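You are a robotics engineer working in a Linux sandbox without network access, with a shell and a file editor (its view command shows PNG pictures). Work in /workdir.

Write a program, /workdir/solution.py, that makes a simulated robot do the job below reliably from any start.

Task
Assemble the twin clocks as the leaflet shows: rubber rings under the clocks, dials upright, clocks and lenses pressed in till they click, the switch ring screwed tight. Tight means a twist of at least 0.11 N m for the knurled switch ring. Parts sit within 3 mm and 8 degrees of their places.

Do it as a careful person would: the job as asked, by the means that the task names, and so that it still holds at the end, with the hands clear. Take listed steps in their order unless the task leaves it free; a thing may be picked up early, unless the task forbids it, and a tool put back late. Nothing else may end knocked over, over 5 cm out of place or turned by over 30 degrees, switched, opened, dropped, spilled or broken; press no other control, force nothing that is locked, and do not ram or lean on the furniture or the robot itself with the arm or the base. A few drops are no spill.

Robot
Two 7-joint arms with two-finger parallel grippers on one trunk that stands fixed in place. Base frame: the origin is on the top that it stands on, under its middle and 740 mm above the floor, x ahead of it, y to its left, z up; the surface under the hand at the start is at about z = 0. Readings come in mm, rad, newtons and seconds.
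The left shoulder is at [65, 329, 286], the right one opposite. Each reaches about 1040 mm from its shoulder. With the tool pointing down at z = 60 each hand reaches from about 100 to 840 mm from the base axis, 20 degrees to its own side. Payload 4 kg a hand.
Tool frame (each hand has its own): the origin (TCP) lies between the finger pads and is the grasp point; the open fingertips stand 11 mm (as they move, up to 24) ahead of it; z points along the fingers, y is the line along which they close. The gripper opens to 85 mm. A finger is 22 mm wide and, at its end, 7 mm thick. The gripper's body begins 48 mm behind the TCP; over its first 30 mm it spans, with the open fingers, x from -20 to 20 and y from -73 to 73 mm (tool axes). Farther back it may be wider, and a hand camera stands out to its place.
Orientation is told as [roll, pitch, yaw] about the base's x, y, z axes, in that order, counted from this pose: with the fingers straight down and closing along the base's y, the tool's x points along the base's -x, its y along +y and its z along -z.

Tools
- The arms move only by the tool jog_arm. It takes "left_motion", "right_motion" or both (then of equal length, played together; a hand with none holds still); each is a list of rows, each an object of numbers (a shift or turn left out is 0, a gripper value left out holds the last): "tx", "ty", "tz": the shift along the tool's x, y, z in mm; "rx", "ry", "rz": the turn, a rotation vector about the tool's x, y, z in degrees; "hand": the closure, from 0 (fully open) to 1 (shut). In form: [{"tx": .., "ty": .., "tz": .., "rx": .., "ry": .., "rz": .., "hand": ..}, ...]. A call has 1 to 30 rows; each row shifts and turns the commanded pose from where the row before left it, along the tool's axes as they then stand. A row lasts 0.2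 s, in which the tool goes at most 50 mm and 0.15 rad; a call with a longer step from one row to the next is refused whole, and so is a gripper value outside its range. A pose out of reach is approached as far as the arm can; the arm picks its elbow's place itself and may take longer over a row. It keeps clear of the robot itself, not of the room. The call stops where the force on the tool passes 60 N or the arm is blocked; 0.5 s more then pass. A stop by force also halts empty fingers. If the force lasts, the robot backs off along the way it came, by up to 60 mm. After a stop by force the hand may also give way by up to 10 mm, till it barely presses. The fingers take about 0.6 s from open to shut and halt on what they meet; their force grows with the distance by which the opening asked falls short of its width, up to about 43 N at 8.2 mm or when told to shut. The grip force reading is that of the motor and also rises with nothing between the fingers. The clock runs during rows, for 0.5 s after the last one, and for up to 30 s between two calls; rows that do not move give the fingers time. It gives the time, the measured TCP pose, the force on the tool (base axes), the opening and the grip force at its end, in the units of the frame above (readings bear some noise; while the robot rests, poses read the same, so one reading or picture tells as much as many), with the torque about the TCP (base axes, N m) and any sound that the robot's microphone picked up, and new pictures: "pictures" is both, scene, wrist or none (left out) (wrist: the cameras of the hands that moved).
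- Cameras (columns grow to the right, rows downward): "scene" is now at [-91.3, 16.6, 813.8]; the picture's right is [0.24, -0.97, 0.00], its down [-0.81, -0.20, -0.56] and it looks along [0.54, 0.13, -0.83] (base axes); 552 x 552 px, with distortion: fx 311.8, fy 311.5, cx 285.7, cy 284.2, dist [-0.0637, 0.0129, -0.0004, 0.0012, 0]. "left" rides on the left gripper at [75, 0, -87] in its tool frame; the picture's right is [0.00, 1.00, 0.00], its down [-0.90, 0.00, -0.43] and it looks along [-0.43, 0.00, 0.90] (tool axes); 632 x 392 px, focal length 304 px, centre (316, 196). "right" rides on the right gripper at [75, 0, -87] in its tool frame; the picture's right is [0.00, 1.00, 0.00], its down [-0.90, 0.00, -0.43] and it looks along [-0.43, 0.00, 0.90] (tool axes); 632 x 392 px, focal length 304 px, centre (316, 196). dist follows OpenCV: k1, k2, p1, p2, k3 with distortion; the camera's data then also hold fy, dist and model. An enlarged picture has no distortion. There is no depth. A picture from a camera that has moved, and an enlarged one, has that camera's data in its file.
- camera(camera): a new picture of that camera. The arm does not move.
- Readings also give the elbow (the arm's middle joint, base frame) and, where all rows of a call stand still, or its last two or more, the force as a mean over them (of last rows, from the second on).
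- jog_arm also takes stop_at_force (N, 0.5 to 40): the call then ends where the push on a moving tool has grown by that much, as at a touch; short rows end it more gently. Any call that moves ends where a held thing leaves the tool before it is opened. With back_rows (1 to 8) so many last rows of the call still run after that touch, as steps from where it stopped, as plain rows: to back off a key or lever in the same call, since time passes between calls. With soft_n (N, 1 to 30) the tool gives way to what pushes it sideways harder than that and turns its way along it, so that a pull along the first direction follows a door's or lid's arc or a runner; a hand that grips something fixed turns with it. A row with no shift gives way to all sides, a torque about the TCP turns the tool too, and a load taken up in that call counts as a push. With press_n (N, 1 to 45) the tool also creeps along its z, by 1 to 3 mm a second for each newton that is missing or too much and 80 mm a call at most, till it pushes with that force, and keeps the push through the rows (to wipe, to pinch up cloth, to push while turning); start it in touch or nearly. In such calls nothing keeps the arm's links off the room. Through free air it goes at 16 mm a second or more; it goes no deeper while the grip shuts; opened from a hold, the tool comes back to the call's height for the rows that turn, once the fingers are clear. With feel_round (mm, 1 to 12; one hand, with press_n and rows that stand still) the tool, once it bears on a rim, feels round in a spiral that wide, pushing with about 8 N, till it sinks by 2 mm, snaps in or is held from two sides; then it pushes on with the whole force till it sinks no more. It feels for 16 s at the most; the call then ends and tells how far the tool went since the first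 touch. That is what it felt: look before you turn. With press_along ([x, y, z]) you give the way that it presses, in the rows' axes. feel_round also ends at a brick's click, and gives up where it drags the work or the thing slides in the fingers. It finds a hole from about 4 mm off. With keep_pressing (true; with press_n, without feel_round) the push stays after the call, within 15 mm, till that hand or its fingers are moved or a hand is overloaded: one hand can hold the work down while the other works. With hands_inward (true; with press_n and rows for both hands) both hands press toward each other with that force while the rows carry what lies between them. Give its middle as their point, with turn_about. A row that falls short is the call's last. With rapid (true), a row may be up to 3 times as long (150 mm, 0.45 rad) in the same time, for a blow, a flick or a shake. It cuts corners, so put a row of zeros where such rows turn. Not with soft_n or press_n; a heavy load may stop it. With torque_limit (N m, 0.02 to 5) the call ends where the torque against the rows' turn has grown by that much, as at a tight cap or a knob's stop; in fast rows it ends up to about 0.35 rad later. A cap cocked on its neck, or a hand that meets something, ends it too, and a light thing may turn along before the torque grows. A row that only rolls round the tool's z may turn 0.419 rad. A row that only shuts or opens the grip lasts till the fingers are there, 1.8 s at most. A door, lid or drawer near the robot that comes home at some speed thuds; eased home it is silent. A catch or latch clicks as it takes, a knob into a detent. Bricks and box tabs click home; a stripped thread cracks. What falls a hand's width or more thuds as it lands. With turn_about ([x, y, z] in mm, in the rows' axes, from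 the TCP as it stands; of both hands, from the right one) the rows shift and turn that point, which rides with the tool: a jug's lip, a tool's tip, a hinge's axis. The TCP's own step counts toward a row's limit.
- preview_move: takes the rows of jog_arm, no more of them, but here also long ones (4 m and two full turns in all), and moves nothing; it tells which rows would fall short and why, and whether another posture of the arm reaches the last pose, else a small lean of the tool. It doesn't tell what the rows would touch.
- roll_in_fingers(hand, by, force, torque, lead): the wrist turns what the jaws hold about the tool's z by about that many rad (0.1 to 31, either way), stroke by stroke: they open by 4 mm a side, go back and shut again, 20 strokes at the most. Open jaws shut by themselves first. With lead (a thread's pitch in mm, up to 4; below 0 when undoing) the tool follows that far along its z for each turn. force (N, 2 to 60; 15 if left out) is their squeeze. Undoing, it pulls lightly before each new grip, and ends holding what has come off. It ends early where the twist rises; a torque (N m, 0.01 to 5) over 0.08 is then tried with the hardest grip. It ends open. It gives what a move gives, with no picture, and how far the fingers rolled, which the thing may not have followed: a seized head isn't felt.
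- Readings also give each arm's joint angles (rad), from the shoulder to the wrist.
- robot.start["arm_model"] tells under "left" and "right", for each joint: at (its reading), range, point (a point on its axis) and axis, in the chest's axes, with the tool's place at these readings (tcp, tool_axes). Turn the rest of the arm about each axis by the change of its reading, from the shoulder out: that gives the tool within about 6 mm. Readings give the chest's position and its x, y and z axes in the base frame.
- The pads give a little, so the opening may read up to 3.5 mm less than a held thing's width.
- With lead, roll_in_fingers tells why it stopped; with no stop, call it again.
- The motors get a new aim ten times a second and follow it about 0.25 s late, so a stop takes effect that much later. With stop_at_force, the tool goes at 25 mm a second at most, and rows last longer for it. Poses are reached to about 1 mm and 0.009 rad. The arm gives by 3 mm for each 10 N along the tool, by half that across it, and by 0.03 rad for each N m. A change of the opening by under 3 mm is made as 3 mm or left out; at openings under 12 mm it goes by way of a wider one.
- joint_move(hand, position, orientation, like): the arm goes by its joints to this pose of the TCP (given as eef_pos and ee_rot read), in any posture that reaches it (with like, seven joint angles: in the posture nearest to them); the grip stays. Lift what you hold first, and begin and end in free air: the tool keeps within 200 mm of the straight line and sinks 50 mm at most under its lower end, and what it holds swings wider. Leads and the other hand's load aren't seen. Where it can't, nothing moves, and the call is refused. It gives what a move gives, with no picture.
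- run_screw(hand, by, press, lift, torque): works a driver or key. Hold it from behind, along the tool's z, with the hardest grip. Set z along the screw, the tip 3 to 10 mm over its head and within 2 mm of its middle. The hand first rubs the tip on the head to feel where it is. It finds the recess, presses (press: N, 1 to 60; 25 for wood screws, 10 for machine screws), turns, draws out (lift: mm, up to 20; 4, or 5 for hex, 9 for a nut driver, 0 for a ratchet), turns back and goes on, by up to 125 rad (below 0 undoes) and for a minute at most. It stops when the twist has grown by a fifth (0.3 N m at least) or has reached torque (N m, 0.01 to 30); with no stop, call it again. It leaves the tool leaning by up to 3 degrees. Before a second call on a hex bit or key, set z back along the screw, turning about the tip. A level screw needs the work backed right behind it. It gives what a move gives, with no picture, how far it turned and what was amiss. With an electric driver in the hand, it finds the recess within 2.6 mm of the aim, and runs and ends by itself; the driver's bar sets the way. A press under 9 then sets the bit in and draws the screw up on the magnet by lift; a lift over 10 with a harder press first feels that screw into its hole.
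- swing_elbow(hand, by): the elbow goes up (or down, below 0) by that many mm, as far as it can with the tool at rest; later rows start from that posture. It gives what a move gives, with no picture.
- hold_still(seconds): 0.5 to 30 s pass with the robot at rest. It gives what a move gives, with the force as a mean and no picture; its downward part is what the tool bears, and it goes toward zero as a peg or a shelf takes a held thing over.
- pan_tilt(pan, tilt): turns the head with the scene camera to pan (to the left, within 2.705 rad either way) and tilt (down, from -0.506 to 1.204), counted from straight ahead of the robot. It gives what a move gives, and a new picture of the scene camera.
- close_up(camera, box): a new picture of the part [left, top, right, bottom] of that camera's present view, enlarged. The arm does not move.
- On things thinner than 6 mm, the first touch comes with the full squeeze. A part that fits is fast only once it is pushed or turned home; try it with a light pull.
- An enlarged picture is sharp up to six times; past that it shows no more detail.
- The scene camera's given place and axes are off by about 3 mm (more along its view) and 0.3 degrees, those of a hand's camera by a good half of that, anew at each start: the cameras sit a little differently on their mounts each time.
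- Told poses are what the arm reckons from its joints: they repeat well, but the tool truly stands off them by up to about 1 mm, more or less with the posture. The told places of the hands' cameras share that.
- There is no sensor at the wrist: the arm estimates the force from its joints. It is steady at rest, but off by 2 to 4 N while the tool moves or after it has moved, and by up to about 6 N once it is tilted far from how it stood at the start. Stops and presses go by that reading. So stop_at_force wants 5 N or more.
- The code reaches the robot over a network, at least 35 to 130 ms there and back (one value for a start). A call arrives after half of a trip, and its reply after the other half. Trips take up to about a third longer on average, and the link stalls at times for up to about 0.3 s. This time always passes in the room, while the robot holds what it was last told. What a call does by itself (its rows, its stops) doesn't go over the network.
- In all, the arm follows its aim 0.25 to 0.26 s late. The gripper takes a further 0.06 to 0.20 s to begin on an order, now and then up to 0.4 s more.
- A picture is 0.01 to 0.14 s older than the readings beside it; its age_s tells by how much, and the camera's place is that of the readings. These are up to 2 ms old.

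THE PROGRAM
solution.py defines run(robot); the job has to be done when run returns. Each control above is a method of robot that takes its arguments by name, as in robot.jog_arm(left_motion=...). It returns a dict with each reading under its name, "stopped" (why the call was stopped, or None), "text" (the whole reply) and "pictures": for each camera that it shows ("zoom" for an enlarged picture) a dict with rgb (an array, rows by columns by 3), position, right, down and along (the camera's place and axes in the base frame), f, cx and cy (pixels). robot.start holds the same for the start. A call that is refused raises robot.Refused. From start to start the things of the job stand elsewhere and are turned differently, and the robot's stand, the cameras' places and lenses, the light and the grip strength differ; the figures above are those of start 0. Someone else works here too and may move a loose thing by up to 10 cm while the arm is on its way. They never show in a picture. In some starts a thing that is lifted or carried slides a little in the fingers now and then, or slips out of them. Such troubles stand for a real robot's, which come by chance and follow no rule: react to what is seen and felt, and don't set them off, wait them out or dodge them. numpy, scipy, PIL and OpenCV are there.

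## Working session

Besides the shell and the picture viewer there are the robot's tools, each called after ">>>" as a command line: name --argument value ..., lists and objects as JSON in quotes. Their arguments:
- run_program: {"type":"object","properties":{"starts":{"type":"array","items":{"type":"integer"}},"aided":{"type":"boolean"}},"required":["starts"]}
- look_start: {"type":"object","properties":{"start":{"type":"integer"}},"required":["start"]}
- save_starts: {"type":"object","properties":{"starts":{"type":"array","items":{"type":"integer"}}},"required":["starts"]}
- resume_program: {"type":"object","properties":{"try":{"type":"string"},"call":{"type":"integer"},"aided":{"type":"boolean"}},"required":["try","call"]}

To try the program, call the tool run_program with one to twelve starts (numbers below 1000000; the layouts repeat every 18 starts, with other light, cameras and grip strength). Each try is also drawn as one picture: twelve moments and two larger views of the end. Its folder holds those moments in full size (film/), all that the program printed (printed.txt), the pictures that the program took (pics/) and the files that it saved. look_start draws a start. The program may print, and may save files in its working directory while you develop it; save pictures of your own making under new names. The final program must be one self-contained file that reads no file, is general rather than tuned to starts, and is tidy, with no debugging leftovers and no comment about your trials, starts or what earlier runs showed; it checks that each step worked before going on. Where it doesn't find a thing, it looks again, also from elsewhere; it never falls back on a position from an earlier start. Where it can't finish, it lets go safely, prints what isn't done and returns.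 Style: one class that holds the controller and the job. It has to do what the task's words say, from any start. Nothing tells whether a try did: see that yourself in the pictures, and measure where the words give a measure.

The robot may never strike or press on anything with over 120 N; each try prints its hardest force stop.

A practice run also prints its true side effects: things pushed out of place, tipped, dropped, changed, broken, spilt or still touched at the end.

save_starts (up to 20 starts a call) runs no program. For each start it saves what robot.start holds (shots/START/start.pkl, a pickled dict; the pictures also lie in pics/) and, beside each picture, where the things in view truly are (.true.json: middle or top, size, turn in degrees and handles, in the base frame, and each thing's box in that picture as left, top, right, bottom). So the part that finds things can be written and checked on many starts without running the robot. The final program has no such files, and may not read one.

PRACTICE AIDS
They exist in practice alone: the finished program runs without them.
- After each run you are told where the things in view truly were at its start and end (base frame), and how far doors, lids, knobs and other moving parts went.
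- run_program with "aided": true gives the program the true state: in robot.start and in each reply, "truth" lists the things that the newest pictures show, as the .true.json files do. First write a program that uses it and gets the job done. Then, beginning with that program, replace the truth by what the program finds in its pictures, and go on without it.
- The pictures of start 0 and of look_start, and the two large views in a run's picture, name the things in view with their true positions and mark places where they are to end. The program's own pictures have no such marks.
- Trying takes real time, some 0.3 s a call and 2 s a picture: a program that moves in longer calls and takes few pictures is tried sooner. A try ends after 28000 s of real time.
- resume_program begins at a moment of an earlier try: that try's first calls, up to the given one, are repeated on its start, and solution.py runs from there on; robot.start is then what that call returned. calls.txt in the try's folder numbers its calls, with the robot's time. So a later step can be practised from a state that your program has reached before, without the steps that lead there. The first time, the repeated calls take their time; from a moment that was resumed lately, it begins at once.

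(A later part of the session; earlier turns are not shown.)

```bash
cd /workdir; cat src/50_parts.py src/55_search.py
```

```text
    # ----------------------------------------------------------------- parts

    @staticmethod
    def hidden(shape, points, eye):
        """Which points, in a part's frame, the part itself hides from an eye."""
        steps = np.geomspace(0.7, 2 * shape.size, 18)[:, None, None]
        probes = points + steps * unit(eye - points)
        radius, height = np.hypot(probes[..., 0], probes[..., 1]), probes[..., 2] + shape.height / 2
        outer = np.interp(height, shape.profile[:, 1], shape.profile[:, 0], left=0, right=0)
        return ((radius < outer - 0.3) & (radius > shape.bore * 1.01)
                & (np.abs(probes[..., 2]) < shape.height / 2 - 0.05)).any(0)

    def outline(self, shape, eye):
        """The edges of a part that an eye in its frame sees."""
        facing = swing(UP, unit(-eye))
        loops = list(shape.marks)
        for rim in shape.rims:
            local = (rim - eye) @ facing
            loops.append(rim[cv2.convexHull((local[:, :2] / local[:, 2:] * 100).astype(np.float32),
                                            returnPoints=False).ravel()])
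        points, tangents = along_loops(loops, shape.size / 12)
        keep = ~self.hidden(shape, points, eye)
        return points[keep], tangents[keep]

    def part_pattern(self, view, shape, centre, axis):
        frame = swing(UP, axis)
        eye = (view.position - centre) @ frame
        points, tangents = self.outline(shape, eye)
        patches = []
        for shade, skin in shape.skins.items():
            normals, to_eye = unit(skin[:, 3:]), unit(eye - skin[:, :3])
            areas = (skin[:, 3:] * to_eye).sum(1)
            if shade == "chrome":
                mirrored = 2 * normals * (normals * to_eye).sum(1)[:, None] - to_eye
                areas = areas * (mirrored @ frame[2] > 0)
            skin, areas = skin[areas > 0], areas[areas > 0]
            areas = areas * ~self.hidden(shape, skin[:, :3], eye)
            patches.append((skin[:, :3] @ frame.T + centre, areas))
        whole = max(sum(areas.sum() for _, areas in patches), shape.area)
        patches = [(skin, 0.6 * areas / whole) for skin, areas in patches]
        return self.pattern(view, (points @ frame.T + centre, tangents @ frame.T, 1.0), patches)

    def likeness(self, name, views, centre, axis):
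        """How well each view shows a part at a pose: by its edges, and by its shades."""
        shape, scores = SHAPES[name], []
        for view in views:
            view = self.redrawn(view, centre, shape.size * 1.3, shape.size / 45)
            pixels, weights = self.part_pattern(view, shape, centre, axis)
            layers = (sample(self.features(view, shape.skins, 0.7), pixels) * weights).sum(0)
            scores.append((layers[:2].sum(), layers[2:].sum()))
        return np.array(scores)

    def refine(self, name, views, centre, axis, slack=(5, 5, 5, 0.3, 0.3), frame=None, rough=True):
        """A part's pose fitted to the edges; the slack is along and about the axes of a frame."""
        shape, frame = SHAPES[name], swing(UP, axis) if frame is None else frame
        upright = swing(UP, axis)

        def pose_of(values):
            return centre + frame @ values[:3], cv2.Rodrigues(frame[:, :2] @ values[3:])[0] @ upright

        def edges_for(view, values, edges):
            position, rotation = pose_of(values)
            edges = edges or self.outline(shape, (view.position - position) @ rotation)
            return view, edges[0] @ rotation.T + position, edges[1] @ rotation.T, edges

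        near = [self.redrawn(view, centre, shape.size * 1.5, shape.size / 60) for view in views]
        reaches = shape.size / 30 * np.array([3, 2.4, 1.8, 1.3] * rough + [1, 0.8, 0.8])
        values, _ = self.fit_edges(near, edges_for, np.zeros(5), reaches, np.array(slack))
        position, rotation = pose_of(values)
        scores = self.likeness(name, views, position, rotation[:, 2])
        return Record(name=name, centre=position, axis=rotation[:, 2], scores=scores, score=scores.mean(0).sum())

    @staticmethod
    def attitudes(name, step):
        """Directions that a part's axis may have as it lies about."""
        tilts = {"lens": (30, 60, 90, 120, 155, 180), "clock": (25, 45, 63, 83, 180), "ring": (18, 35, 55, 90)}
        return [UP] + [heading(angle) * np.sin(tilt) + UP * np.cos(tilt)
                       for tilt in np.array(tilts[name.split()[1]]) * DEG
                       for angle in np.arange(0, 2 * np.pi, step / max(np.sin(tilt), 0.01))]

    def best_places(self, name, views, point, places, axes, grain):
        """For each direction of a part's axis, the best of some places near a point; the best of them first."""
        shape = SHAPES[name]
        span = np.linalg.norm(places - point, axis=1).max()
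        near = [self.redrawn(view, point, shape.size + span, grain) for view in views]
        features = [self.features(view, shape.skins, 1.3) for view in near]
        trials = []
        for axis in axes:
            scores = sum(self.votes(view, layers, self.part_pattern(view, shape, point, axis), point, places)
                         for view, layers in zip(near, features))
            scores[places[:, 2] + (shape.corners @ swing(UP, axis)[2]).min() < -4] = -9
            trials.append((scores.max(), places[scores.argmax()], axis))
        return [trial[1:] for trial in sorted(trials, key=lambda trial: -trial[0])]

    def standing(self, name, views, point, level, span):
        """The best fit of a part that stands upright on some level near a point."""
        shape = SHAPES[name]
        point, steps = np.r_[point[:2], level + shape.height / 2], np.arange(-span, span, shape.size / 50)
        centre, _ = self.best_places(name, views, point, point + lattice(steps, steps, [0]), [UP], shape.size / 50)[0]
        return self.refine(name, views, centre, UP, (2, 2, 0.01, 1e-4, 1e-4), rough=False)

    def recognise(self, name, views, point, span=20, levels=(0, BOARD_TOP)):
        """The pose that fits a part best near a point, in pictures from several directions."""
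        grain = SHAPES[name].size / 20
        steps = np.arange(-span, span + 0.1, 1.5 * grain)
        places = point + lattice(steps, steps, np.arange(-22, 22, 1.5 * grain))
        trials = self.best_places(name, views, point, places, self.attitudes(name, 18 * DEG), grain)
        free, upright = (max(fits, key=lambda fit: fit.score) for fits in (
            [self.refine(name, views, *trial) for trial in trials[:12]],
            [self.standing(name, views, point, level, span) for level in levels]))
        nearly_upright = angle_between(free.axis, UP) < (14 if SHAPES[name].bore else 25) * DEG
        allowance = (0.1 if name == "rubber ring" else 0.25) if nearly_upright else 0.05
        return upright if upright.score + allowance > free.score and self.plausible(upright) else free

    def ring_topside(self, views, ring):
        """The direction of the switch ring's top; its underside is the face with a chamfer round the bore."""
        spokes = circle(0, 0, 0, 1, 48) @ swing(UP, ring.axis).T
        radii = np.arange(9.6, 13.3, 0.1)
        vote = ring.axis @ self.ring_top
        for view in views:
            facing = ring.axis @ unit(view.position - ring.centre)
            face = ring.centre + np.sign(facing) * ring.axis * SHAPES[ring.name].height / 2
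            view = self.redrawn(view, face, 18, 0.12)
            colour = sample(self.log_colour(view), self.project(view, face + radii[:, None, None] * spokes))
            contrast = np.linalg.norm(colour[4:] - colour[:-4], axis=2)
            floor = np.maximum(0.3 * contrast.max(0), 0.08)
            edges = contrast[1:-1] >= np.maximum(np.maximum(contrast[2:], contrast[:-2]), floor)
            first = (radii[3:-3, None] * edges).max(0).reshape(2, -1)
            plainness = np.clip(2.5 * (BETWEEN_BORE_AND_CHAMFER - first.mean(0)), -1, 1) * first.all(0)
            vote += facing * abs(facing) * plainness.mean()
            log("   face", facing, plainness.mean())
        return ring.axis * np.copysign(1, vote)

    def read_dial(self, views, clock):
        """The direction of a clock's needle, how clearly it shows, and which of the clocks this is."""
        spokes = circle(0, 0, 0, 1, 360) @ swing(UP, clock.axis).T
        hub = clock.centre + 23.5 * clock.axis
        lines = (hub + np.arange(4, 20, 0.5)[:, None, None, None] * spokes
                 + np.arange(-2.5, 2.6, 0.25)[:, None, None] * np.cross(clock.axis, spokes))
        needle, clarity, marks = 0, 0, 0
        for view in views:
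            view = self.redrawn(view, hub, 30, 0.25)
            colour = sample(self.log_colour(view), self.project(view, lines))
            red = colour @ [1, -0.5, -0.5]
            red = red - np.median(red)
            redness = np.sqrt(np.maximum(red, 0)).mean(0) ** 2
            around = (redness.max(0).argmax() + np.arange(-15, 16)) % 360
            weights = np.maximum(redness[:, around] - 0.7 * redness.max(), 0).sum(0)
            needle = needle + unit(weights @ spokes[around] + 1e-12) * redness.max() ** 2
            clarity = max(clarity, float(redness.max()))
            light = (255 * ramp(np.exp(colour[:, 10, :, 1]), 0, 300)).astype(np.uint8)
            marks += np.mean((light - cv2.medianBlur(light, 19).astype(float)) ** 3)
        return unit(needle + 1e-12), clarity, "black clock" if marks > 0 else "white clock"

    def ease(self, hand, position, rotation=TOOL_DOWN):
        """How easily, up to 1, a hand reaches a pose; below 0 if it does not."""
        return min(self.reach_margin(hand, position, rotation) / 100, 1)

    def hands_for(self, point):
        return sorted(HANDS, key=lambda hand: -self.ease(hand, point + 60 * UP) - 1e-4 * SIDE[hand] * (point[1] - 200))

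    def two_views(self, point, radius, hands):
        for hand in hands:
            self.use(hand)
            views = self.look_at(hand, point, radius)
            views += self.look_at(hand, point, radius, views) if views else []
            if len(views) == 2:
                return views
        return []

    @staticmethod
    def upright(part):
        return angle_between(part.axis, UP) < 7 * DEG

    @staticmethod
    def plausible(part):
        edges, shades = part.scores.mean(0)
        if KIND[part.name] == "lens" and part.axis[2] > -0.5 and shades < 0.15:
            return False
        return edges > 0.36 and part.score > 0.6

    @staticmethod
    def body(part):
        return SHAPES[part.name].corners @ swing(UP, part.axis).T + part.centre

    def sunken(self, part, seat):
        """Whether a pose would put a part deeper into the housing than it can go."""
        corners, miss = self.body(part), part.centre - self.seat_centre(seat)
        if part.axis[2] < 0.8 and np.mean(corners[:, 2] < self.height_at(corners) - 8) > 0.4:
            return True
        return np.linalg.norm(miss[:2]) < 12 and miss[2] < -5

    def settled(self, part):
        """Puts a part that lies all but on the ground right onto it."""
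        corners = self.body(part)
        lowest = corners[corners[:, 2].argmin()]
        gap = lowest[2] - self.height_at(lowest)
        if abs(gap) < 2.5 and lowest[2] < 30:
            part.centre = part.centre - gap * UP
        return part

    def examine(self, seat, point):
        """The pose of a seat's part near a point, from close by; None if it is not there."""
        name = seat.part
        radius = SHAPES[name].size + 14
        levels = {0.0, BOARD_TOP, *self.height_at(point + circle(0, 0, 0, 10, 4)).tolist()}
        if np.linalg.norm(point - self.seat_centre(seat)) < 25:
            levels = {seat.foot + 1.5, seat.mouth}
        levels = [level for level in levels if abs(level + SHAPES[name].height / 2 - point[2]) < 45]
        views = self.two_views(point, radius, self.hands_for(point))
        if not views or not levels:
            return None
        part = self.recognise(name, views, point, 20, levels)
        if part.score > 0.45 and not (self.upright(part) and self.plausible(part)):
            views += self.look_at(views[0].camera, part.centre, radius, views)
            part = self.recognise(name, views, part.centre, 12, levels)
        log("examine", name, point, "->", part.centre, part.axis, part.scores.ravel())
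        if not self.plausible(part) or self.sunken(part, seat):
            return None
        part = self.settled(part)
        part.views, part.needle = views, None
        if name == "switch ring":
            part.axis = self.ring_topside(views, part)
        if KIND[name] == "clock" and self.upright(part):
            part.needle, clarity, identity = self.read_dial(views, part)
            log("dial", np.arctan2(*part.needle[1::-1]) / DEG, clarity, identity)
            if clarity < 0.08 or identity != name:
                return None
        return part

    def wide_views(self, hand):
        """Pictures of one half of the bench from a raised hand."""
        self.use(hand)
        views, side = [], SIDE[hand]
        for x, y, z, yaw in ((200, 130, 420, 0), (270, 100, 400, 90)):
            rotation = turn(UP, side * yaw * DEG) @ TOOL_DOWN
            if self.travel(hand, [x, self.board[1] + side * y, z] - rotation @ CAMERA_AT, rotation):
                views.append(self.picture(hand))
        self.park(hand)
        return views

    def candidates(self, name, views, on_housing=False, strictness=1.0):
        """Points worth a closer look for a part, the likeliest first."""
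        points = []
        for sign in SIGNS[name]:
            found = [spot for view in views for spot in self.sightings(view, sign, on_housing)
                     if spot.score > sign[-1] * strictness]
            dial = {"black clock": 0.3, "white clock": -0.1}.get(name, 0)
            points += [spot.point for spot in sorted(found, key=lambda spot: -spot.score - dial * spot.darkness)]
        return points

    def changes(self, name, near):
        """Points where something has turned up since a part was last taken: on the ground, and propped higher."""
        shape, points = SHAPES[name], []
        for before, now in zip(self.earlier_overview, self.overview):
            change = np.linalg.norm(cv2.GaussianBlur(self.log_colour(now) - self.log_colour(before), None, 1.2), axis=2)
            new = (change > 0.2) * self.shade(now, "taken") * self.masked(now, self.blocking(True)).seen > 0.5
            patches = cv2.morphologyEx(new.astype(np.uint8), cv2.MORPH_CLOSE, np.ones((7, 7), np.uint8))
            _, _, stats, middles = cv2.connectedComponentsWithStats(patches)
            for area, pixel in zip(stats[1:, cv2.CC_STAT_AREA], middles[1:]):
                point = self.grounded(now, pixel, min(shape.radius, shape.height / 2))
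                if area * (np.linalg.norm(point - now.position) / now.focal) ** 2 > 0.2 * shape.area:
                    points.append(point)
        for point in sorted(points, key=lambda point: np.linalg.norm(point - near))[:6]:
            yield point
            if point[2] > 60:
                yield point + 32 * unit(self.head_view.position - point)

    def leads(self, seat):
        """Ever less likely places to look for a part."""
        name, views = seat.part, list(self.overview)
        last, home = self.last_seen.get(name), self.seat_centre(seat)
        if seat.label in self.begun or last is not None and np.linalg.norm((last - home)[:2]) < 35:
            yield home
        likely = self.candidates(name, views)[:3]
        if last is not None:
            yield from (point for point in likely if np.linalg.norm(point - last) < 120)
            yield from self.changes(name, last)
            yield last
        yield from likely
        self.survey()
        yield from self.candidates(name, self.overview)[:4]
        for hand in HANDS:
            views += self.wide_views(hand)
            yield from self.candidates(name, views[-2:])[:4]
        yield from self.candidates(name, views, on_housing=True)[:4]
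        yield home
        self.survey()
        views += [self.head_zoom(x, y) for x in (-150, 130) for y in (-400, 0, 400)]
        yield from self.candidates(name, views, strictness=0.5)[:8]

    def find(self, seat):
        """A seat's part; not the twin that is fitted, nor, for one round, one that no hand could get at."""
        tried = [self.seat_centre(other) for other in self.fitted if KIND[other.part] == KIND[seat.part]]
        shunned, self.dead_ends = tried + self.dead_ends, []
        for point in self.leads(seat):
            if all(np.linalg.norm(point - other) > 16 for other in tried):
                tried.append(point)
                part = self.examine(seat, point)
                if part and all(np.linalg.norm(part.centre - other) > 9 for other in shunned):
                    return part
        raise Setback(f"no {seat.part} is to be seen")
```

```bash
cd /workdir; ls runs/046_start1020 | head -30; sed -n 1,60p src/60_grasp.py >/dev/null; cat dev/ov.py; cat dev/at.py; awk '$0 ~ /close_up|camera/' runs/046_start1020/calls.txt | sed -n 40,75p | cut -c1-160
```

```text
001_confirm.pkl
002_seat.pkl
003_inhand.pkl
004_inspect.pkl
005_inspect.pkl
calls.txt
film
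film.png
joints.txt
log.txt
pics
printed.txt
solution.py
from off import *
run=sys.argv[1]; pats=sys.argv[2].split(','); size=int(sys.argv[3]) if len(sys.argv)>3 else 230
A=ClockAssembler(Fake); ims=[]
for f in sorted(glob.glob(f'/workdir/runs/{run}*/*.pkl')):
    if not any(p in f for p in pats): continue
    v,w=pickle.load(open(f,'rb')); v=Record(**vars(v)); v.image=(v.image*(0.5+0.5*v.seen[...,None])).astype(np.uint8)
    if isinstance(w,tuple):
        im=dots(v.image,A.project(v,A.placed(w[1],w[0].edges[0])),r=1.5); im=cv2.resize(im,(size,int(size*392/632)),interpolation=cv2.INTER_AREA)
    else: im=overlay(A,v,w,size)
    cv2.putText(im,f.split('/')[-1][:-4],(2,12),0,0.4,(255,255,0)); ims.append(im)
sheet(ims,1400//size,'/workdir/v/a.png',1)
"""python at.py RUN T0 T1 WIDTH [all]: contact sheet of pictures taken between two robot times"""
import sys,glob,cv2,numpy as np
def zooms(run,t0,t1):
    T=[float(l.split()[1]) for l in open(f'/workdir/runs/{run}/calls.txt') if l.strip().endswith('close_up')]
    F=sorted(glob.glob(f'/workdir/runs/{run}/pics/*_zoom.png'),key=lambda f:int(f.split('/')[-1].split('_')[0]))
    return [(t,f) for t,f in zip(T,F) if t0<=t<=t1]
def ims(run,t0,t1,kind='hand'):
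    out=[]
    for t,f in zooms(run,t0,t1):
        im=cv2.imread(f)
        if (im.shape[0]==im.shape[1])==(kind=='head') or kind=='all': out.append((f.split('/')[-1].split('_')[0]+' %ds'%t,im))
    return out
def sheet(L,W,path='/workdir/v/a.png',total=1400):
    L=[cv2.putText(cv2.resize(im,(W,int(W*im.shape[0]/im.shape[1])),interpolation=cv2.INTER_AREA),str(k),(2,14),0,0.5,(0,255,255)) for k,im in L]
    n=total//W; H=max(i.shape[0] for i in L); o=np.zeros((H*((len(L)+n-1)//n),W*min(n,len(L)),3),np.uint8)
    for j,i in enumerate(L): o[j//n*H:j//n*H+i.shape[0],j%n*W:j%n*W+W]=i
    cv2.imwrite(path,o); print(o.shape)
if __name__=='__main__':
    sheet(ims(sys.argv[1],float(sys.argv[2]),float(sys.argv[3]),*sys.argv[5:6]),int(sys.argv[4]))
209 231.5 s camera
212 235.4 s camera
220 247.1 s camera
223 250.3 s camera
228 260.1 s close_up
231 262.4 s close_up
234 276.4 s close_up
237 278.4 s close_up
240 280.7 s close_up
243 282.6 s close_up
246 288.0 s close_up
249 290.2 s close_up
252 295.8 s close_up
253 295.9 s close_up
254 296.7 s close_up
255 296.7 s close_up
256 296.8 s close_up
257 296.8 s close_up
258 296.9 s close_up
259 297.0 s close_up
262 308.5 s close_up
265 311.1 s close_up
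270 318.8 s close_up
273 321.3 s close_up
276 324.3 s close_up
279 326.0 s close_up
282 329.0 s close_up
283 329.1 s close_up
286 335.9 s close_up
290 340.4 s close_up
295 348.6 s close_up
298 351.3 s close_up
303 360.9 s close_up
308 369.2 s close_up
311 372.2 s close_up
319 389.2 s close_up
```

```bash
cd /workdir; cat src/60_grasp.py
```

```text
    # -------------------------------------------------------------- grasping

    @staticmethod
    def grips(name, for_fitting):
        """Ways to hold a part, each with its centre and its axis in the tool's frame."""
        hold, shape = HOLDS[KIND[name]], SHAPES[name]
        band, offsets = np.linspace(*hold.band, 5), {hold.offset, -hold.offset}
        if for_fitting:
            choices = [0], (0,) if shape.bore else (0, -5, 5), [band.mean() - hold.tips]
        else:
            choices = np.arange(-170, 181, 10) * DEG, (0,) if hold.offset else range(-8, 9, 2), (0, 1.5, 3, 5, 7, 10)
        for tilt, aside, depth, offset in itertools.product(*choices, offsets):
            axis, middle = turn([0, 1, 0], tilt) @ -UP, np.array([aside, offset, tip_reach(hold.width) - depth])
            x, _, z = (middle + np.outer(band - band.mean(), axis)).T
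            bite = ramp(np.minimum(tip_reach(hold.width) - z, PAD_HALF_WIDTH - np.abs(x)), 0, 5).mean()
            if for_fitting or bite > 0.35 and not (hold.offset and abs(axis[0]) > np.sin(52 * DEG)):
                yield Record(name=name, centre=middle + axis * (shape.height / 2 - band.mean()), axis=axis,
                             width=hold.width, for_fitting=for_fitting,
                             cost=abs(aside) / 4 if for_fitting else 2 * (1 - bite))
        if KIND[name] != "clock" and not for_fitting:
            for end, aside, depth in itertools.product((1, -1), (0, -2.5, 2.5, -5, 5), (3, 6)):
                yield Record(name=name, centre=np.array([aside, 0, tip_reach(shape.height) - depth + shape.bore]),
                             axis=np.array([0.0, end, 0.0]), width=shape.height, for_fitting=False, cost=2 - depth / 6)

    @staticmethod
    def tool_poses(grip, centre, axis):
        """The positions and rotations of a downward tool, all round a part's axis, that put it at a pose."""
        endwise = abs(grip.axis[1]) > 0.7
        across = np.array([1.0, 0, 0]) if endwise else np.array([0, 1.0, 0])
        across = unit(across - grip.axis * (across @ grip.axis))
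        in_tool = np.column_stack([np.cross(across, grip.axis), across, grip.axis])
        spins = np.arctan2(axis[1], axis[0]) + np.arange(0, 360, 5 if endwise else 15)[:, None] * DEG
        rotations = swing(UP, axis) @ Rotation.from_rotvec(spins * UP).as_matrix() @ in_tool.T
        rotations = rotations[rotations[:, 2, 2] < -np.cos(62 * DEG)]
        return centre - rotations @ grip.centre, rotations

    def ways_to_rest(self, grip, bearings):
        """Tool poses that stand a held part on level ground at the origin; failing that, those that lay it down."""
        shape = SHAPES[grip.name]
        points = np.vstack([self.tool_points(grip.width), self.tool_points(grip.width + 12)])

        def ways(bearing, tilt, fall, cost):
            axis = heading(bearing or 0) * np.sin(tilt * DEG) + UP * np.cos(tilt * DEG)
            positions, rotations = self.tool_poses(grip, -UP * (shape.corners @ swing(UP, axis)[2]).min(), axis)
            gaps = np.maximum(1.4 - positions[:, 2] - (rotations[:, 2] @ points.T).min(1), 0)
            return [Record(bearing=bearing, position=position + gap * UP, rotation=rotation,
                           cost=cost * (1 + abs(axis[2]) / 3) + 0.6 * gap / fall + 1.5 * (1 + rotation[2, 2]))
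                    for position, rotation, gap in zip(positions, rotations, gaps) if gap <= fall]

        return ways(None, 0, 1.5, 0) or [way for bearing in bearings for tilt in HOLDS[KIND[grip.name]].lying
                                         for way in ways(bearing, tilt, 5, 4)]

    @staticmethod
    def wrist_strain(hand, rotation):
        """How near, from 0 to 1, the wrist's last joint is to its ends."""
        yaw = np.arctan2(-rotation[1, 0], -rotation[0, 0])
        return float(ramp(abs(wrap(yaw - SIDE[hand] * 130 * DEG)), 110 * DEG, 170 * DEG))

    def cramp(self, position, rotation):
        """A cost for bringing the hand's body nearer to an arm's column than the robot allows."""
        body = self.hand_points(25) @ rotation.T + position
        distance = min(np.linalg.norm((body - shoulder)[:, :2], axis=1).min() for shoulder in SHOULDER.values())
        return 4 * ramp(distance, COLUMN_BERTH + 8, COLUMN_BERTH - 4)

    def crowding(self, views, points):
        """The share of some points that lie, for all that the views tell, in a loose thing."""
        taken = np.ones(len(points))
        for view in views:
            if not hasattr(view, "bare"):
                view.bare = (1 - self.shade(view, "taken")) * view.seen
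            taken = np.minimum(taken, 1 - sample(view.bare, self.project(view, points)))
        return float((taken * (points[:, 2] < self.height_at(points) + 25)).mean())

    def overhang(self, views, points, spot, radius):
        """A cost for tool points that reach into a loose clock or hang low over any thing but that at a spot."""
        cost = 0.0
        for clock in self.bulky:
            if np.linalg.norm((clock - spot)[:2]) > 22:
                distances = np.linalg.norm((points - clock)[points[:, 2] < clock[2] + 20, :2], axis=1)
                cost = max(cost, 6 * ramp(distances.min(initial=99), 42, 30))
        ground = np.column_stack([points[:, :2], self.height_at(points) + 8])
        low = (points[:, 2] < CLUTTER_HEIGHT) & (ground[:, 2] < BOARD_TOP + 9)
        low &= np.linalg.norm((points - spot)[:, :2], axis=1) > radius + 25
        return cost + (40 * self.crowding(views, ground[low]) * low.mean() if low.any() else 0)

    def clear_grasps(self, part, for_fitting, heights):
        """For each orientation and opening of the tool, the best grasp that keeps over a map."""
        best = {}
        for grip in self.grips(part.name, for_fitting):
            positions, rotations = self.tool_poses(grip, part.centre, part.axis)
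            resting = None
            for spare in (17, 8) if len(positions) else ():
                fingers, body = self.finger_points(grip.width + spare), self.hand_points(grip.width + spare)
                points = np.vstack([self.finger_points(grip.width), fingers, fingers - 40 * UP, body * [1.1, 1.1, 1]])
                world = points @ rotations.transpose(0, 2, 1) + positions[:, None]
                rooms = (world[..., 2] - self.height_at(world, heights)).min(1)
                if resting is None and rooms.max() > 1.2:
                    resting = min((way.cost for way in self.ways_to_rest(grip, [0])), default=np.inf)
                for position, rotation, room in zip(*(values[rooms > 1.2] for values in (positions, rotations, rooms))):
                    cost = grip.cost + resting + 0.6 * (spare < 17) + 1.5 * (1 + rotation[2, 2] + ramp(room, 4, 0))
                    key = (spare, grip.centre[1], *rotation.round(2).ravel())
                    if cost < (best[key].cost if key in best else np.inf):
                        best[key] = Record(grip=grip, opening=grip.width + spare, cost=cost, position=position,
                                           rotation=rotation, offset=grip.centre[1])
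        return best.values()

    def times_failed(self, position, rotation):
        return sum(np.linalg.norm(other - position) < 12 and np.abs(np.diag(turned.T @ rotation))[1:].min() > 0.93
                   for other, turned in self.failed_tries)

    def grasps(self, part, seat, for_fitting, heights):
        """Grasps of a part with either hand, the best first."""
        found, views = [], part.views + self.overview
        for grasp in self.clear_grasps(part, for_fitting, heights):
            position, rotation = grasp.position, grasp.rotation
            if self.headroom([(position - back * rotation[:, 2], rotation) for back in (0, 100)]) < 0:
                continue
            fingers, body = (points(grasp.opening) @ rotation.T + position
                             for points in (self.finger_points, self.hand_points))
            cost = grasp.cost + 12 * self.crowding(views, fingers)
            cost += self.overhang(views, np.vstack([fingers, body]), part.centre, SHAPES[part.name].size)
            cost += 1.5 * self.times_failed(position, rotation) + self.cramp(position, rotation)
            for hand in HANDS:
                ease = self.ease(hand, position, rotation)
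                effort = cost + 1.5 * (1 - ease) + self.wrist_strain(hand, rotation)
                effort += 0.3 * (hand != part.views[0].camera) + 0.02 * (3 - np.trace(self.pose(hand)[1].T @ rotation))
                if for_fitting:
                    effort += 4 * (self.ease(hand, self.seat_centre(seat)) < 0.05)
                    if part.needle is not None:
                        effort += self.awkwardness(hand, seat, swing(part.needle, self.needle_aim()) @ rotation)
                if ease > 0:
                    found.append(Record(**{**vars(grasp), "hand": hand, "cost": effort}))
        return sorted(found, key=lambda grasp: grasp.cost)

    def hover(self, position, rotation, points, away):
        """The nearest place, some way off a pose, from which the tool can travel."""
        for distance in (60, 75, 95, 120, 150):
            if self.clearance([(position + away * distance, rotation)], points, self.airspace) >= HEADWAY:
                break
        return position + away * distance

    @staticmethod
    def varied(options, count):
        """The first few of some options that differ clearly in the tool's orientation."""
        chosen = []
        for option in options:
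            rivals = [other for other in chosen if other.hand == option.hand]
            if all(np.trace(other.rotation.T @ option.rotation) < 2.95 for other in rivals):
                chosen.append(option)
                yield option
                if len(chosen) == count:
                    return

    def approach(self, options):
        """Brings a hand before the best of some poses that its arm can reach; gives that option, or None."""
        options = list(self.varied(options, 30))
        log("options", len(options), [g.hand[0] + "%.1f" % g.cost for g in options[:4]])
        for insist, batch in ((False, options[:8]), (True, options[:2]), (False, options[8:])):
            for option in sorted(batch, key=lambda option: option.cost + 0.7 * (option.hand != batch[0].hand)):
                hand, position, rotation = option.hand, option.position, option.rotation
                back = -rotation[:, 2]
                start = self.hover(position + 10 * back, rotation, self.tool_points(option.opening), back)
                self.use(hand)
                if abs(self.width(hand) - option.opening) > 2:
                    self.open_to(hand, option.opening)
                self.failed_tries.append((position, rotation))
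                if self.travel(hand, start, rotation, [(position, rotation)], insist):
                    return option
                self.failed_tries.pop()
        return None

    def confinement(self, point, size, floor):
        """A cost for what would stand round a part at a point: on all sides, and on its two most open ones."""
        around = np.stack([point + circle(0, 0, 0, size + room) for room in (2, 8, 14, 25)])
        blocked = self.height_at(around) > floor + 3
        opposite = blocked[:3].reshape(6, -1).mean(0)
        most_open = np.mean([np.roll(opposite, steps) for steps in range(5)], 0).min()
        return 6 * (blocked.mean() + most_open + (floor < 30) * self.crowding(self.overview, around[3]))

    def raking_tracks(self, part, body):
        """For each direction, the free stretch that brings a part most into the open, with a cost."""
        floor, hand = body[:, 2].min(), self.hands_for(part.centre)[0]
        core = body + 0.2 * (part.centre - body)
        for way in map(heading, np.arange(0, 360, 15) * DEG):
            tracks = []
            for length in RAKE_LENGTHS:
                track = np.outer(np.linspace(0, length, 7), way)
                if (self.height_at(core + track[2:, None]) <= floor + 3).all():
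                    end = part.centre + track[-1]
                    cost = (self.confinement(end, SHAPES[part.name].size, floor) - self.ease(hand, end) - length / 100
                            - 0.5 * abs(way @ part.axis) - way[0] * (part.centre[0] < OPEN_LANE - 150))
                    tracks.append((cost, way, track))
            if tracks:
                yield min(tracks, key=lambda entry: entry[0])

    def raking_starts(self, body, way, rotation):
        """Where the shut fingers may begin to move a body: behind it, or on its top; each with a cost."""
        tool, tips = self.finger_points(0) @ rotation.T, rotation @ UP * tip_reach(0)
        floor, top, aside = body[:, 2].min(), body[:, 2].max(), np.cross(UP, way)
        middle = (body.min(0) + body.max(0)) / 2
        for shift in (0, -5, 5):
            position = np.r_[(middle + (shift - tips @ aside) * aside)[:2], floor + 3 - tool[:, 2].min()]
            low = (tool + position)[tool[:, 2] + position[2] < top + 2]
            yield abs(shift) / 10, position - way * ((low @ way).max() - (body @ way).min() + 3), False
        lowest = tool[tool[:, 2] < tool[:, 2].min() + 1].mean(0)
        yield 1.2, np.r_[middle[:2], top - 1] - lowest, True

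    def raking_strokes(self, part):
        """Strokes of the shut fingers that draw a part into the open, the best first."""
        body, points = self.body(part), self.tool_points(0) * [1.05, 1.05, 1]
        leans = [np.eye(3)] + [turn(heading(bearing * DEG), lean * DEG)
                               for bearing in range(0, 360, 30) for lean in (18, 32, 44)]
        strokes = []
        for (cost, way, track), lean, quarter in itertools.product(self.raking_tracks(part, body), leans, range(4)):
            rotation = lean @ turn(UP, np.arctan2(way[1], way[0]) + quarter * np.pi / 2) @ TOOL_DOWN
            for extra, position, on_top in self.raking_starts(body, way, rotation):
                room = self.clearance([(position + step, rotation) for step in track], points, self.heights)
                if room > 1.2 and self.headroom([(position + track[-1], rotation)]) > 0:
                    effort = cost + extra + 2 * (1 + rotation[2, 2]) - 0.3 * (quarter % 2)
                    effort += 1.5 * self.times_failed(position, rotation) + self.cramp(position, rotation)
                    strokes += [Record(hand=hand, position=position, rotation=rotation, opening=0, grip=None,
                                       stretch=track[-1], on_top=on_top,
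                                       cost=effort - 1.5 * ease + self.wrist_strain(hand, rotation))
                                for hand in HANDS for ease in [self.ease(hand, position, rotation)] if ease > 0]
        return sorted(strokes, key=lambda stroke: stroke.cost)

    def rake(self, part, stroke):
        """From just before a part that no hand can grasp, draws it out of its corner."""
        hand, rotation, way = stroke.hand, stroke.rotation, unit(stroke.stretch)
        log("rake", hand, stroke.position, stroke.stretch, stroke.on_top, rotation[:, 2], rotation[:, 0])
        arrived = self.feel_towards(hand, stroke.position, rotation) < 4
        if arrived and stroke.on_top:
            self.press(hand, 7)
            self.move(hand, self.pose(hand)[0] + stroke.stretch, rotation, 3,
                      press_n=7, press_along=(-UP @ rotation).tolist())
        elif arrived:
            self.feel_towards(hand, self.pose(hand)[0] + stroke.stretch + 3 * way, rotation, 4)
            self.move(hand, self.pose(hand)[0] - 6 * way)
        log("raked", self.pose(hand)[0])
        self.last_seen[part.name] = part.centre + stroke.stretch * arrived
        self.withdraw(hand)

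    def confirm(self, part, hand):
        """The part's pose as the hand that is about to grasp it sees it."""
        shape = SHAPES[part.name]
        view = self.close_up(hand, part.centre, shape.size + 10)
        if abs(part.axis[2]) > 0.99999:
            again = self.refine(part.name, [view], part.centre, part.axis, (2, 2, 0.01, 1e-4, 1e-4))
        else:
            again = self.refine(part.name, part.views + [view], part.centre, part.axis, (2, 2, 2, 0.1, 0.1))
            again = self.settled(again)
        pixels = self.project(view, 0.9 * shape.corners @ swing(UP, again.axis).T + again.centre)
        bare = sample((1 - self.shade(view, "taken")) * view.seen, pixels).mean()
        log("confirm", again.centre - part.centre, again.scores[-1], bare)
        save("confirm", view, self, again)
        if (again.scores[-1].sum() < 0.45 and bare > 0.25) or np.linalg.norm(again.centre - part.centre) > 4:
            raise Setback(f"the {part.name} is no longer where it was")
        return again

    def pick(self, part, grasp):
        """From just before a part, grasps it; tells whether it came up with a light pull."""
        hand, grip, rotation = grasp.hand, grasp.grip, grasp.rotation
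        log("grasp", hand, grip.centre, grip.axis, "tool z", rotation[:, 2], "x", rotation[:, 0], grasp.opening, grasp.cost)
        seen = self.confirm(part, hand)
        position = seen.centre - rotation @ grip.centre
        start = position - rotation[:, 2] * ((position - self.pose(hand)[0]) @ rotation[:, 2])
        self.glide(hand, [(start, rotation)])
        short = self.feel_towards(hand, position, rotation)
        if 2.5 < short < 12:
            self.open_to(hand, grip.width + 4)
            short = self.feel_towards(hand, position, rotation, 3)
        grip.for_fitting &= short <= 2.5
        if short > 6:
            log("down", self.pose(hand)[0] - position, self.state[hand + "_contact_force"])
            self.move(hand, start)
            raise Setback(f"the fingers met something on their way to the {part.name}")
        self.jog(hand, [{"hand": 1.0}])
        log("closed", self.width(hand), self.state[hand + "_finger_force"], self.state[hand + "_contact_force"])
        if abs(self.width(hand) - grip.width) > 3.2:
            self.open_to(hand, grasp.opening)
            self.move(hand, start)
            raise Setback(f"the fingers did not close on the {part.name}")
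        here, turned = self.pose(hand)
        grip.hand, grip.centre, grip.axis = hand, (seen.centre - here) @ turned, seen.axis @ turned
        grip.centre[1] = grasp.offset
        grip.needle = None if part.needle is None else part.needle @ turned
        self.grip = grip
        if self.feel_towards(hand, here + 12 * UP, rotation, 6) > 6:
            self.move(hand, here)
            self.let_go(10)
            return False
        self.failed_tries.clear()
        self.glide(hand, self.line(self.pose(hand), (start + 12 * UP, rotation), 20))
        self.check_grip()
        return True

    def check_grip(self):
        grip = self.grip
        log("width", self.width(grip.hand))
        if abs(self.width(grip.hand) - grip.width) > 3.2:
            raise Setback(f"the {grip.name} has left the fingers")

    def held_pose(self, name, view, centre, axis, rotation):
        """The fit of a held part: about where it was grasped, else slid down, else slid and turned in the pads."""
        frame, down = rotation @ swing(UP, axis @ rotation), swing(UP, axis @ rotation)[2] ** 2

        def best(trials, slack):
            fits = [self.refine(name, [view], *trial, (*slack, 0.01, 0.03), frame) for trial in trials]
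            return max(fits, key=lambda fit: fit.score)

        fit = best([(centre + slide * rotation[:, 2], axis) for slide in (0, -1.5)], (1.5, 0.5, 2))
        lower = best([(centre + slide * rotation[:, 2], axis) for slide in (3, 6, 9)], 0.3 + 2.7 * down)
        log("in hand", (fit.centre - centre) @ rotation, fit.scores.ravel(), "lower", (lower.centre - centre) @ rotation, lower.score)
        if (lower.centre - centre) @ rotation[:, 2] > 2.5 and lower.score > fit.score - 0.06:
            fit = lower
        if KIND[name] == "lens":
            return fit
        places = centre + lattice(np.arange(-5, 5.1, 0.5), [0], np.arange(-3, 8.1, 0.5)) @ rotation.T
        axes = [turn(rotation[:, 1], angle * DEG) @ axis for angle in range(-40, 41, 8)]
        askew = best(self.best_places(name, [view], centre, places, axes, SHAPES[name].size / 40)[:3], (1.5, 0.5, 2))
        log("   askew", (askew.centre - centre) @ rotation, angle_between(askew.axis, axis) / DEG, askew.score)
        return askew if askew.score > fit.score + 0.15 else fit

    def look_in_hand(self):
        """Corrects the held part's pose in the tool's frame by a picture, and notes if it has slid too far."""
        grip = self.grip
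        self.check_grip()
        position, rotation = self.pose(grip.hand)
        centre = position + rotation @ grip.centre
        view = self.close_up(grip.hand, centre, SHAPES[grip.name].size + 12)
        fit = self.held_pose(grip.name, view, centre, rotation @ grip.axis, rotation)
        save("inhand", view, self, fit)
        truly(self, grip.name, centre, rotation)
        if fit.scores[0, 0] < 0.25 or not grip.for_fitting and KIND[grip.name] == "lens":
            grip.for_fitting = False
            return
        grip.centre, grip.axis = (fit.centre - position) @ rotation, fit.axis @ rotation
        grip.for_fitting &= angle_between(grip.axis, -UP) < 10 * DEG and abs(grip.centre[0]) < 8
        if grip.needle is not None:
            needle, clarity, _ = self.read_dial([view], fit)
            log("needle in hand", angle_between(needle @ rotation, grip.needle) / DEG, clarity)
            grip.needle = needle @ rotation if clarity > 0.2 else grip.needle

    def let_go(self, spare):
        """Opens the fingers and draws them back along the tool."""
        hand, grip = self.grip.hand, self.grip
        position, rotation = self.pose(hand)
        self.last_seen[grip.name] = position + rotation @ grip.centre
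        self.open_to(hand, grip.width + spare)
        self.grip = None
        self.withdraw(hand)

    def withdraw(self, hand):
        """Draws a hand back along its fingers; the robot may stop once as a thing leaves them."""
        position, rotation = self.pose(hand)
        points = self.tool_points(self.width(hand), self.holding(hand))
        clear = self.hover(position, rotation, points, -rotation[:, 2])
        if self.move(hand, clear, rotation, 20):
            self.glide(hand, self.line(self.pose(hand), (clear, rotation), 20))

    def free_spots(self, name, tolerance):
        """Bare, level places on the board where a hand can take a part up again, the roomiest first."""
        spots = []
        for spot in self.placed(self.board, lattice(np.arange(-75, 76, 15), np.arange(-245, 246, 15), [BOARD_TOP])):
            room = 0
            for radius in np.arange(0, SHAPES[name].size + 46, 6):
                ring = spot + circle(0, 0, 0, radius, 24)
                off_level = self.height_at(ring) - BOARD_TOP
                if off_level.max() > 0 or self.crowding(self.overview, ring + 4 * UP) > tolerance:
                    break
                if off_level.min() < 0 and radius < SHAPES[name].size + 10:
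                    break
                room = radius - SHAPES[name].size
            room = min([room] + [np.linalg.norm((clock - spot)[:2]) - 45 - SHAPES[name].size for clock in self.bulky])
            ease = max(min(self.ease(hand, spot + 20 * UP), self.ease(hand, np.r_[self.housing[:2], 90]))
                       for hand in HANDS)
            if room > 8 and ease > 0.3:
                spots.append((room / 20 + ease, spot))
        return sorted(spots, key=lambda entry: -entry[0])

    def regrasp_cost(self, spot, bearing, width):
        """How awkward it is to take a part that lies at a spot from the side of its top, so as to stand it up."""
        position, rotation = spot + 25 * UP, turn(UP, bearing) @ turn([0, 1, 0], 45 * DEG) @ TOOL_DOWN
        body = self.hand_points(width + 17)
        ease = max(self.ease(hand, position, rotation) for hand in HANDS)
        ease = min(ease, self.headroom([(position, rotation)]) / 70 - 1,
                   self.clearance([(position, rotation)], body, self.heights) / 10)
        if ease <= 0:
            return np.inf
        return 1.5 * (1 - ease) + self.overhang(self.overview, body @ rotation.T + position, spot, 0)

    def resting_options(self):
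        """Tool poses that set the held part on a free spot, the best first."""
        grip, hand = self.grip, self.grip.hand
        points = self.tool_points(grip.width + 12)
        here, turned = self.pose(hand)
        bearings = np.arange(0, 360, 30) * DEG
        ways = sorted(self.ways_to_rest(grip, bearings), key=lambda way: way.cost)[:48]
        options = []
        for merit, spot in (self.free_spots(grip.name, 0.05) or self.free_spots(grip.name, 0.6))[:60]:
            onward = {bearing: 0 if bearing is None else self.regrasp_cost(spot, bearing, grip.width)
                      for bearing in {way.bearing for way in ways}}
            for way in ways:
                position, rotation = spot + way.position, way.rotation
                ease = self.ease(hand, position, rotation)
                if (ease > 0 and self.clearance([(position, rotation)], points, self.heights) > 1.2
                        and self.headroom([(position - 70 * rotation[:, 2], rotation)]) > 0):
                    cost = (way.cost + min(onward[way.bearing], 9) - merit - 1.5 * ease
                            + np.linalg.norm(position - here) / 400 + 0.15 * (3 - np.trace(turned.T @ rotation))
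                            + self.wrist_strain(hand, rotation)
                            + self.overhang(self.overview, points @ rotation.T + position, spot, 0))
                    options.append(Record(hand=hand, position=position, rotation=rotation, cost=cost))
        return sorted(options, key=lambda option: option.cost)

    def set_down(self):
        """Stands the held part on a free spot, or else lays it there so that it can be stood up next."""
        grip, hand = self.grip, self.grip.hand
        options = list(self.varied(self.resting_options(), 24))
        for insist, batch in ((False, options), (True, options[:3])):
            for option in batch:
                position, rotation = option.position, option.rotation
                above = self.hover(position, rotation, self.tool_points(grip.width, grip), UP)
                then = [(position, rotation), (position - 70 * rotation[:, 2], rotation)]
                if self.travel(hand, above, rotation, then, insist):
                    log("set down at", option.position, "tool z", rotation[:, 2], "axis", rotation @ grip.axis)
                    self.check_grip()
                    self.glide(hand, self.line((above, rotation), (position + 18 * UP, rotation), 20))
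                    self.feel_towards(hand, position - 0.5 * UP, rotation, 3)
                    log("landed", self.pose(hand)[0] - position)
                    self.let_go(12)
                    if grip.name == "switch ring":
                        self.ring_top = 0.3 * rotation @ grip.axis
                    return
        raise Setback(f"there is no place in reach to set the {grip.name} down")
```

```bash
cd /workdir/dev; python at.py 046_start1020 78 250 280 hand
```

```text
(519, 1400, 3)
```

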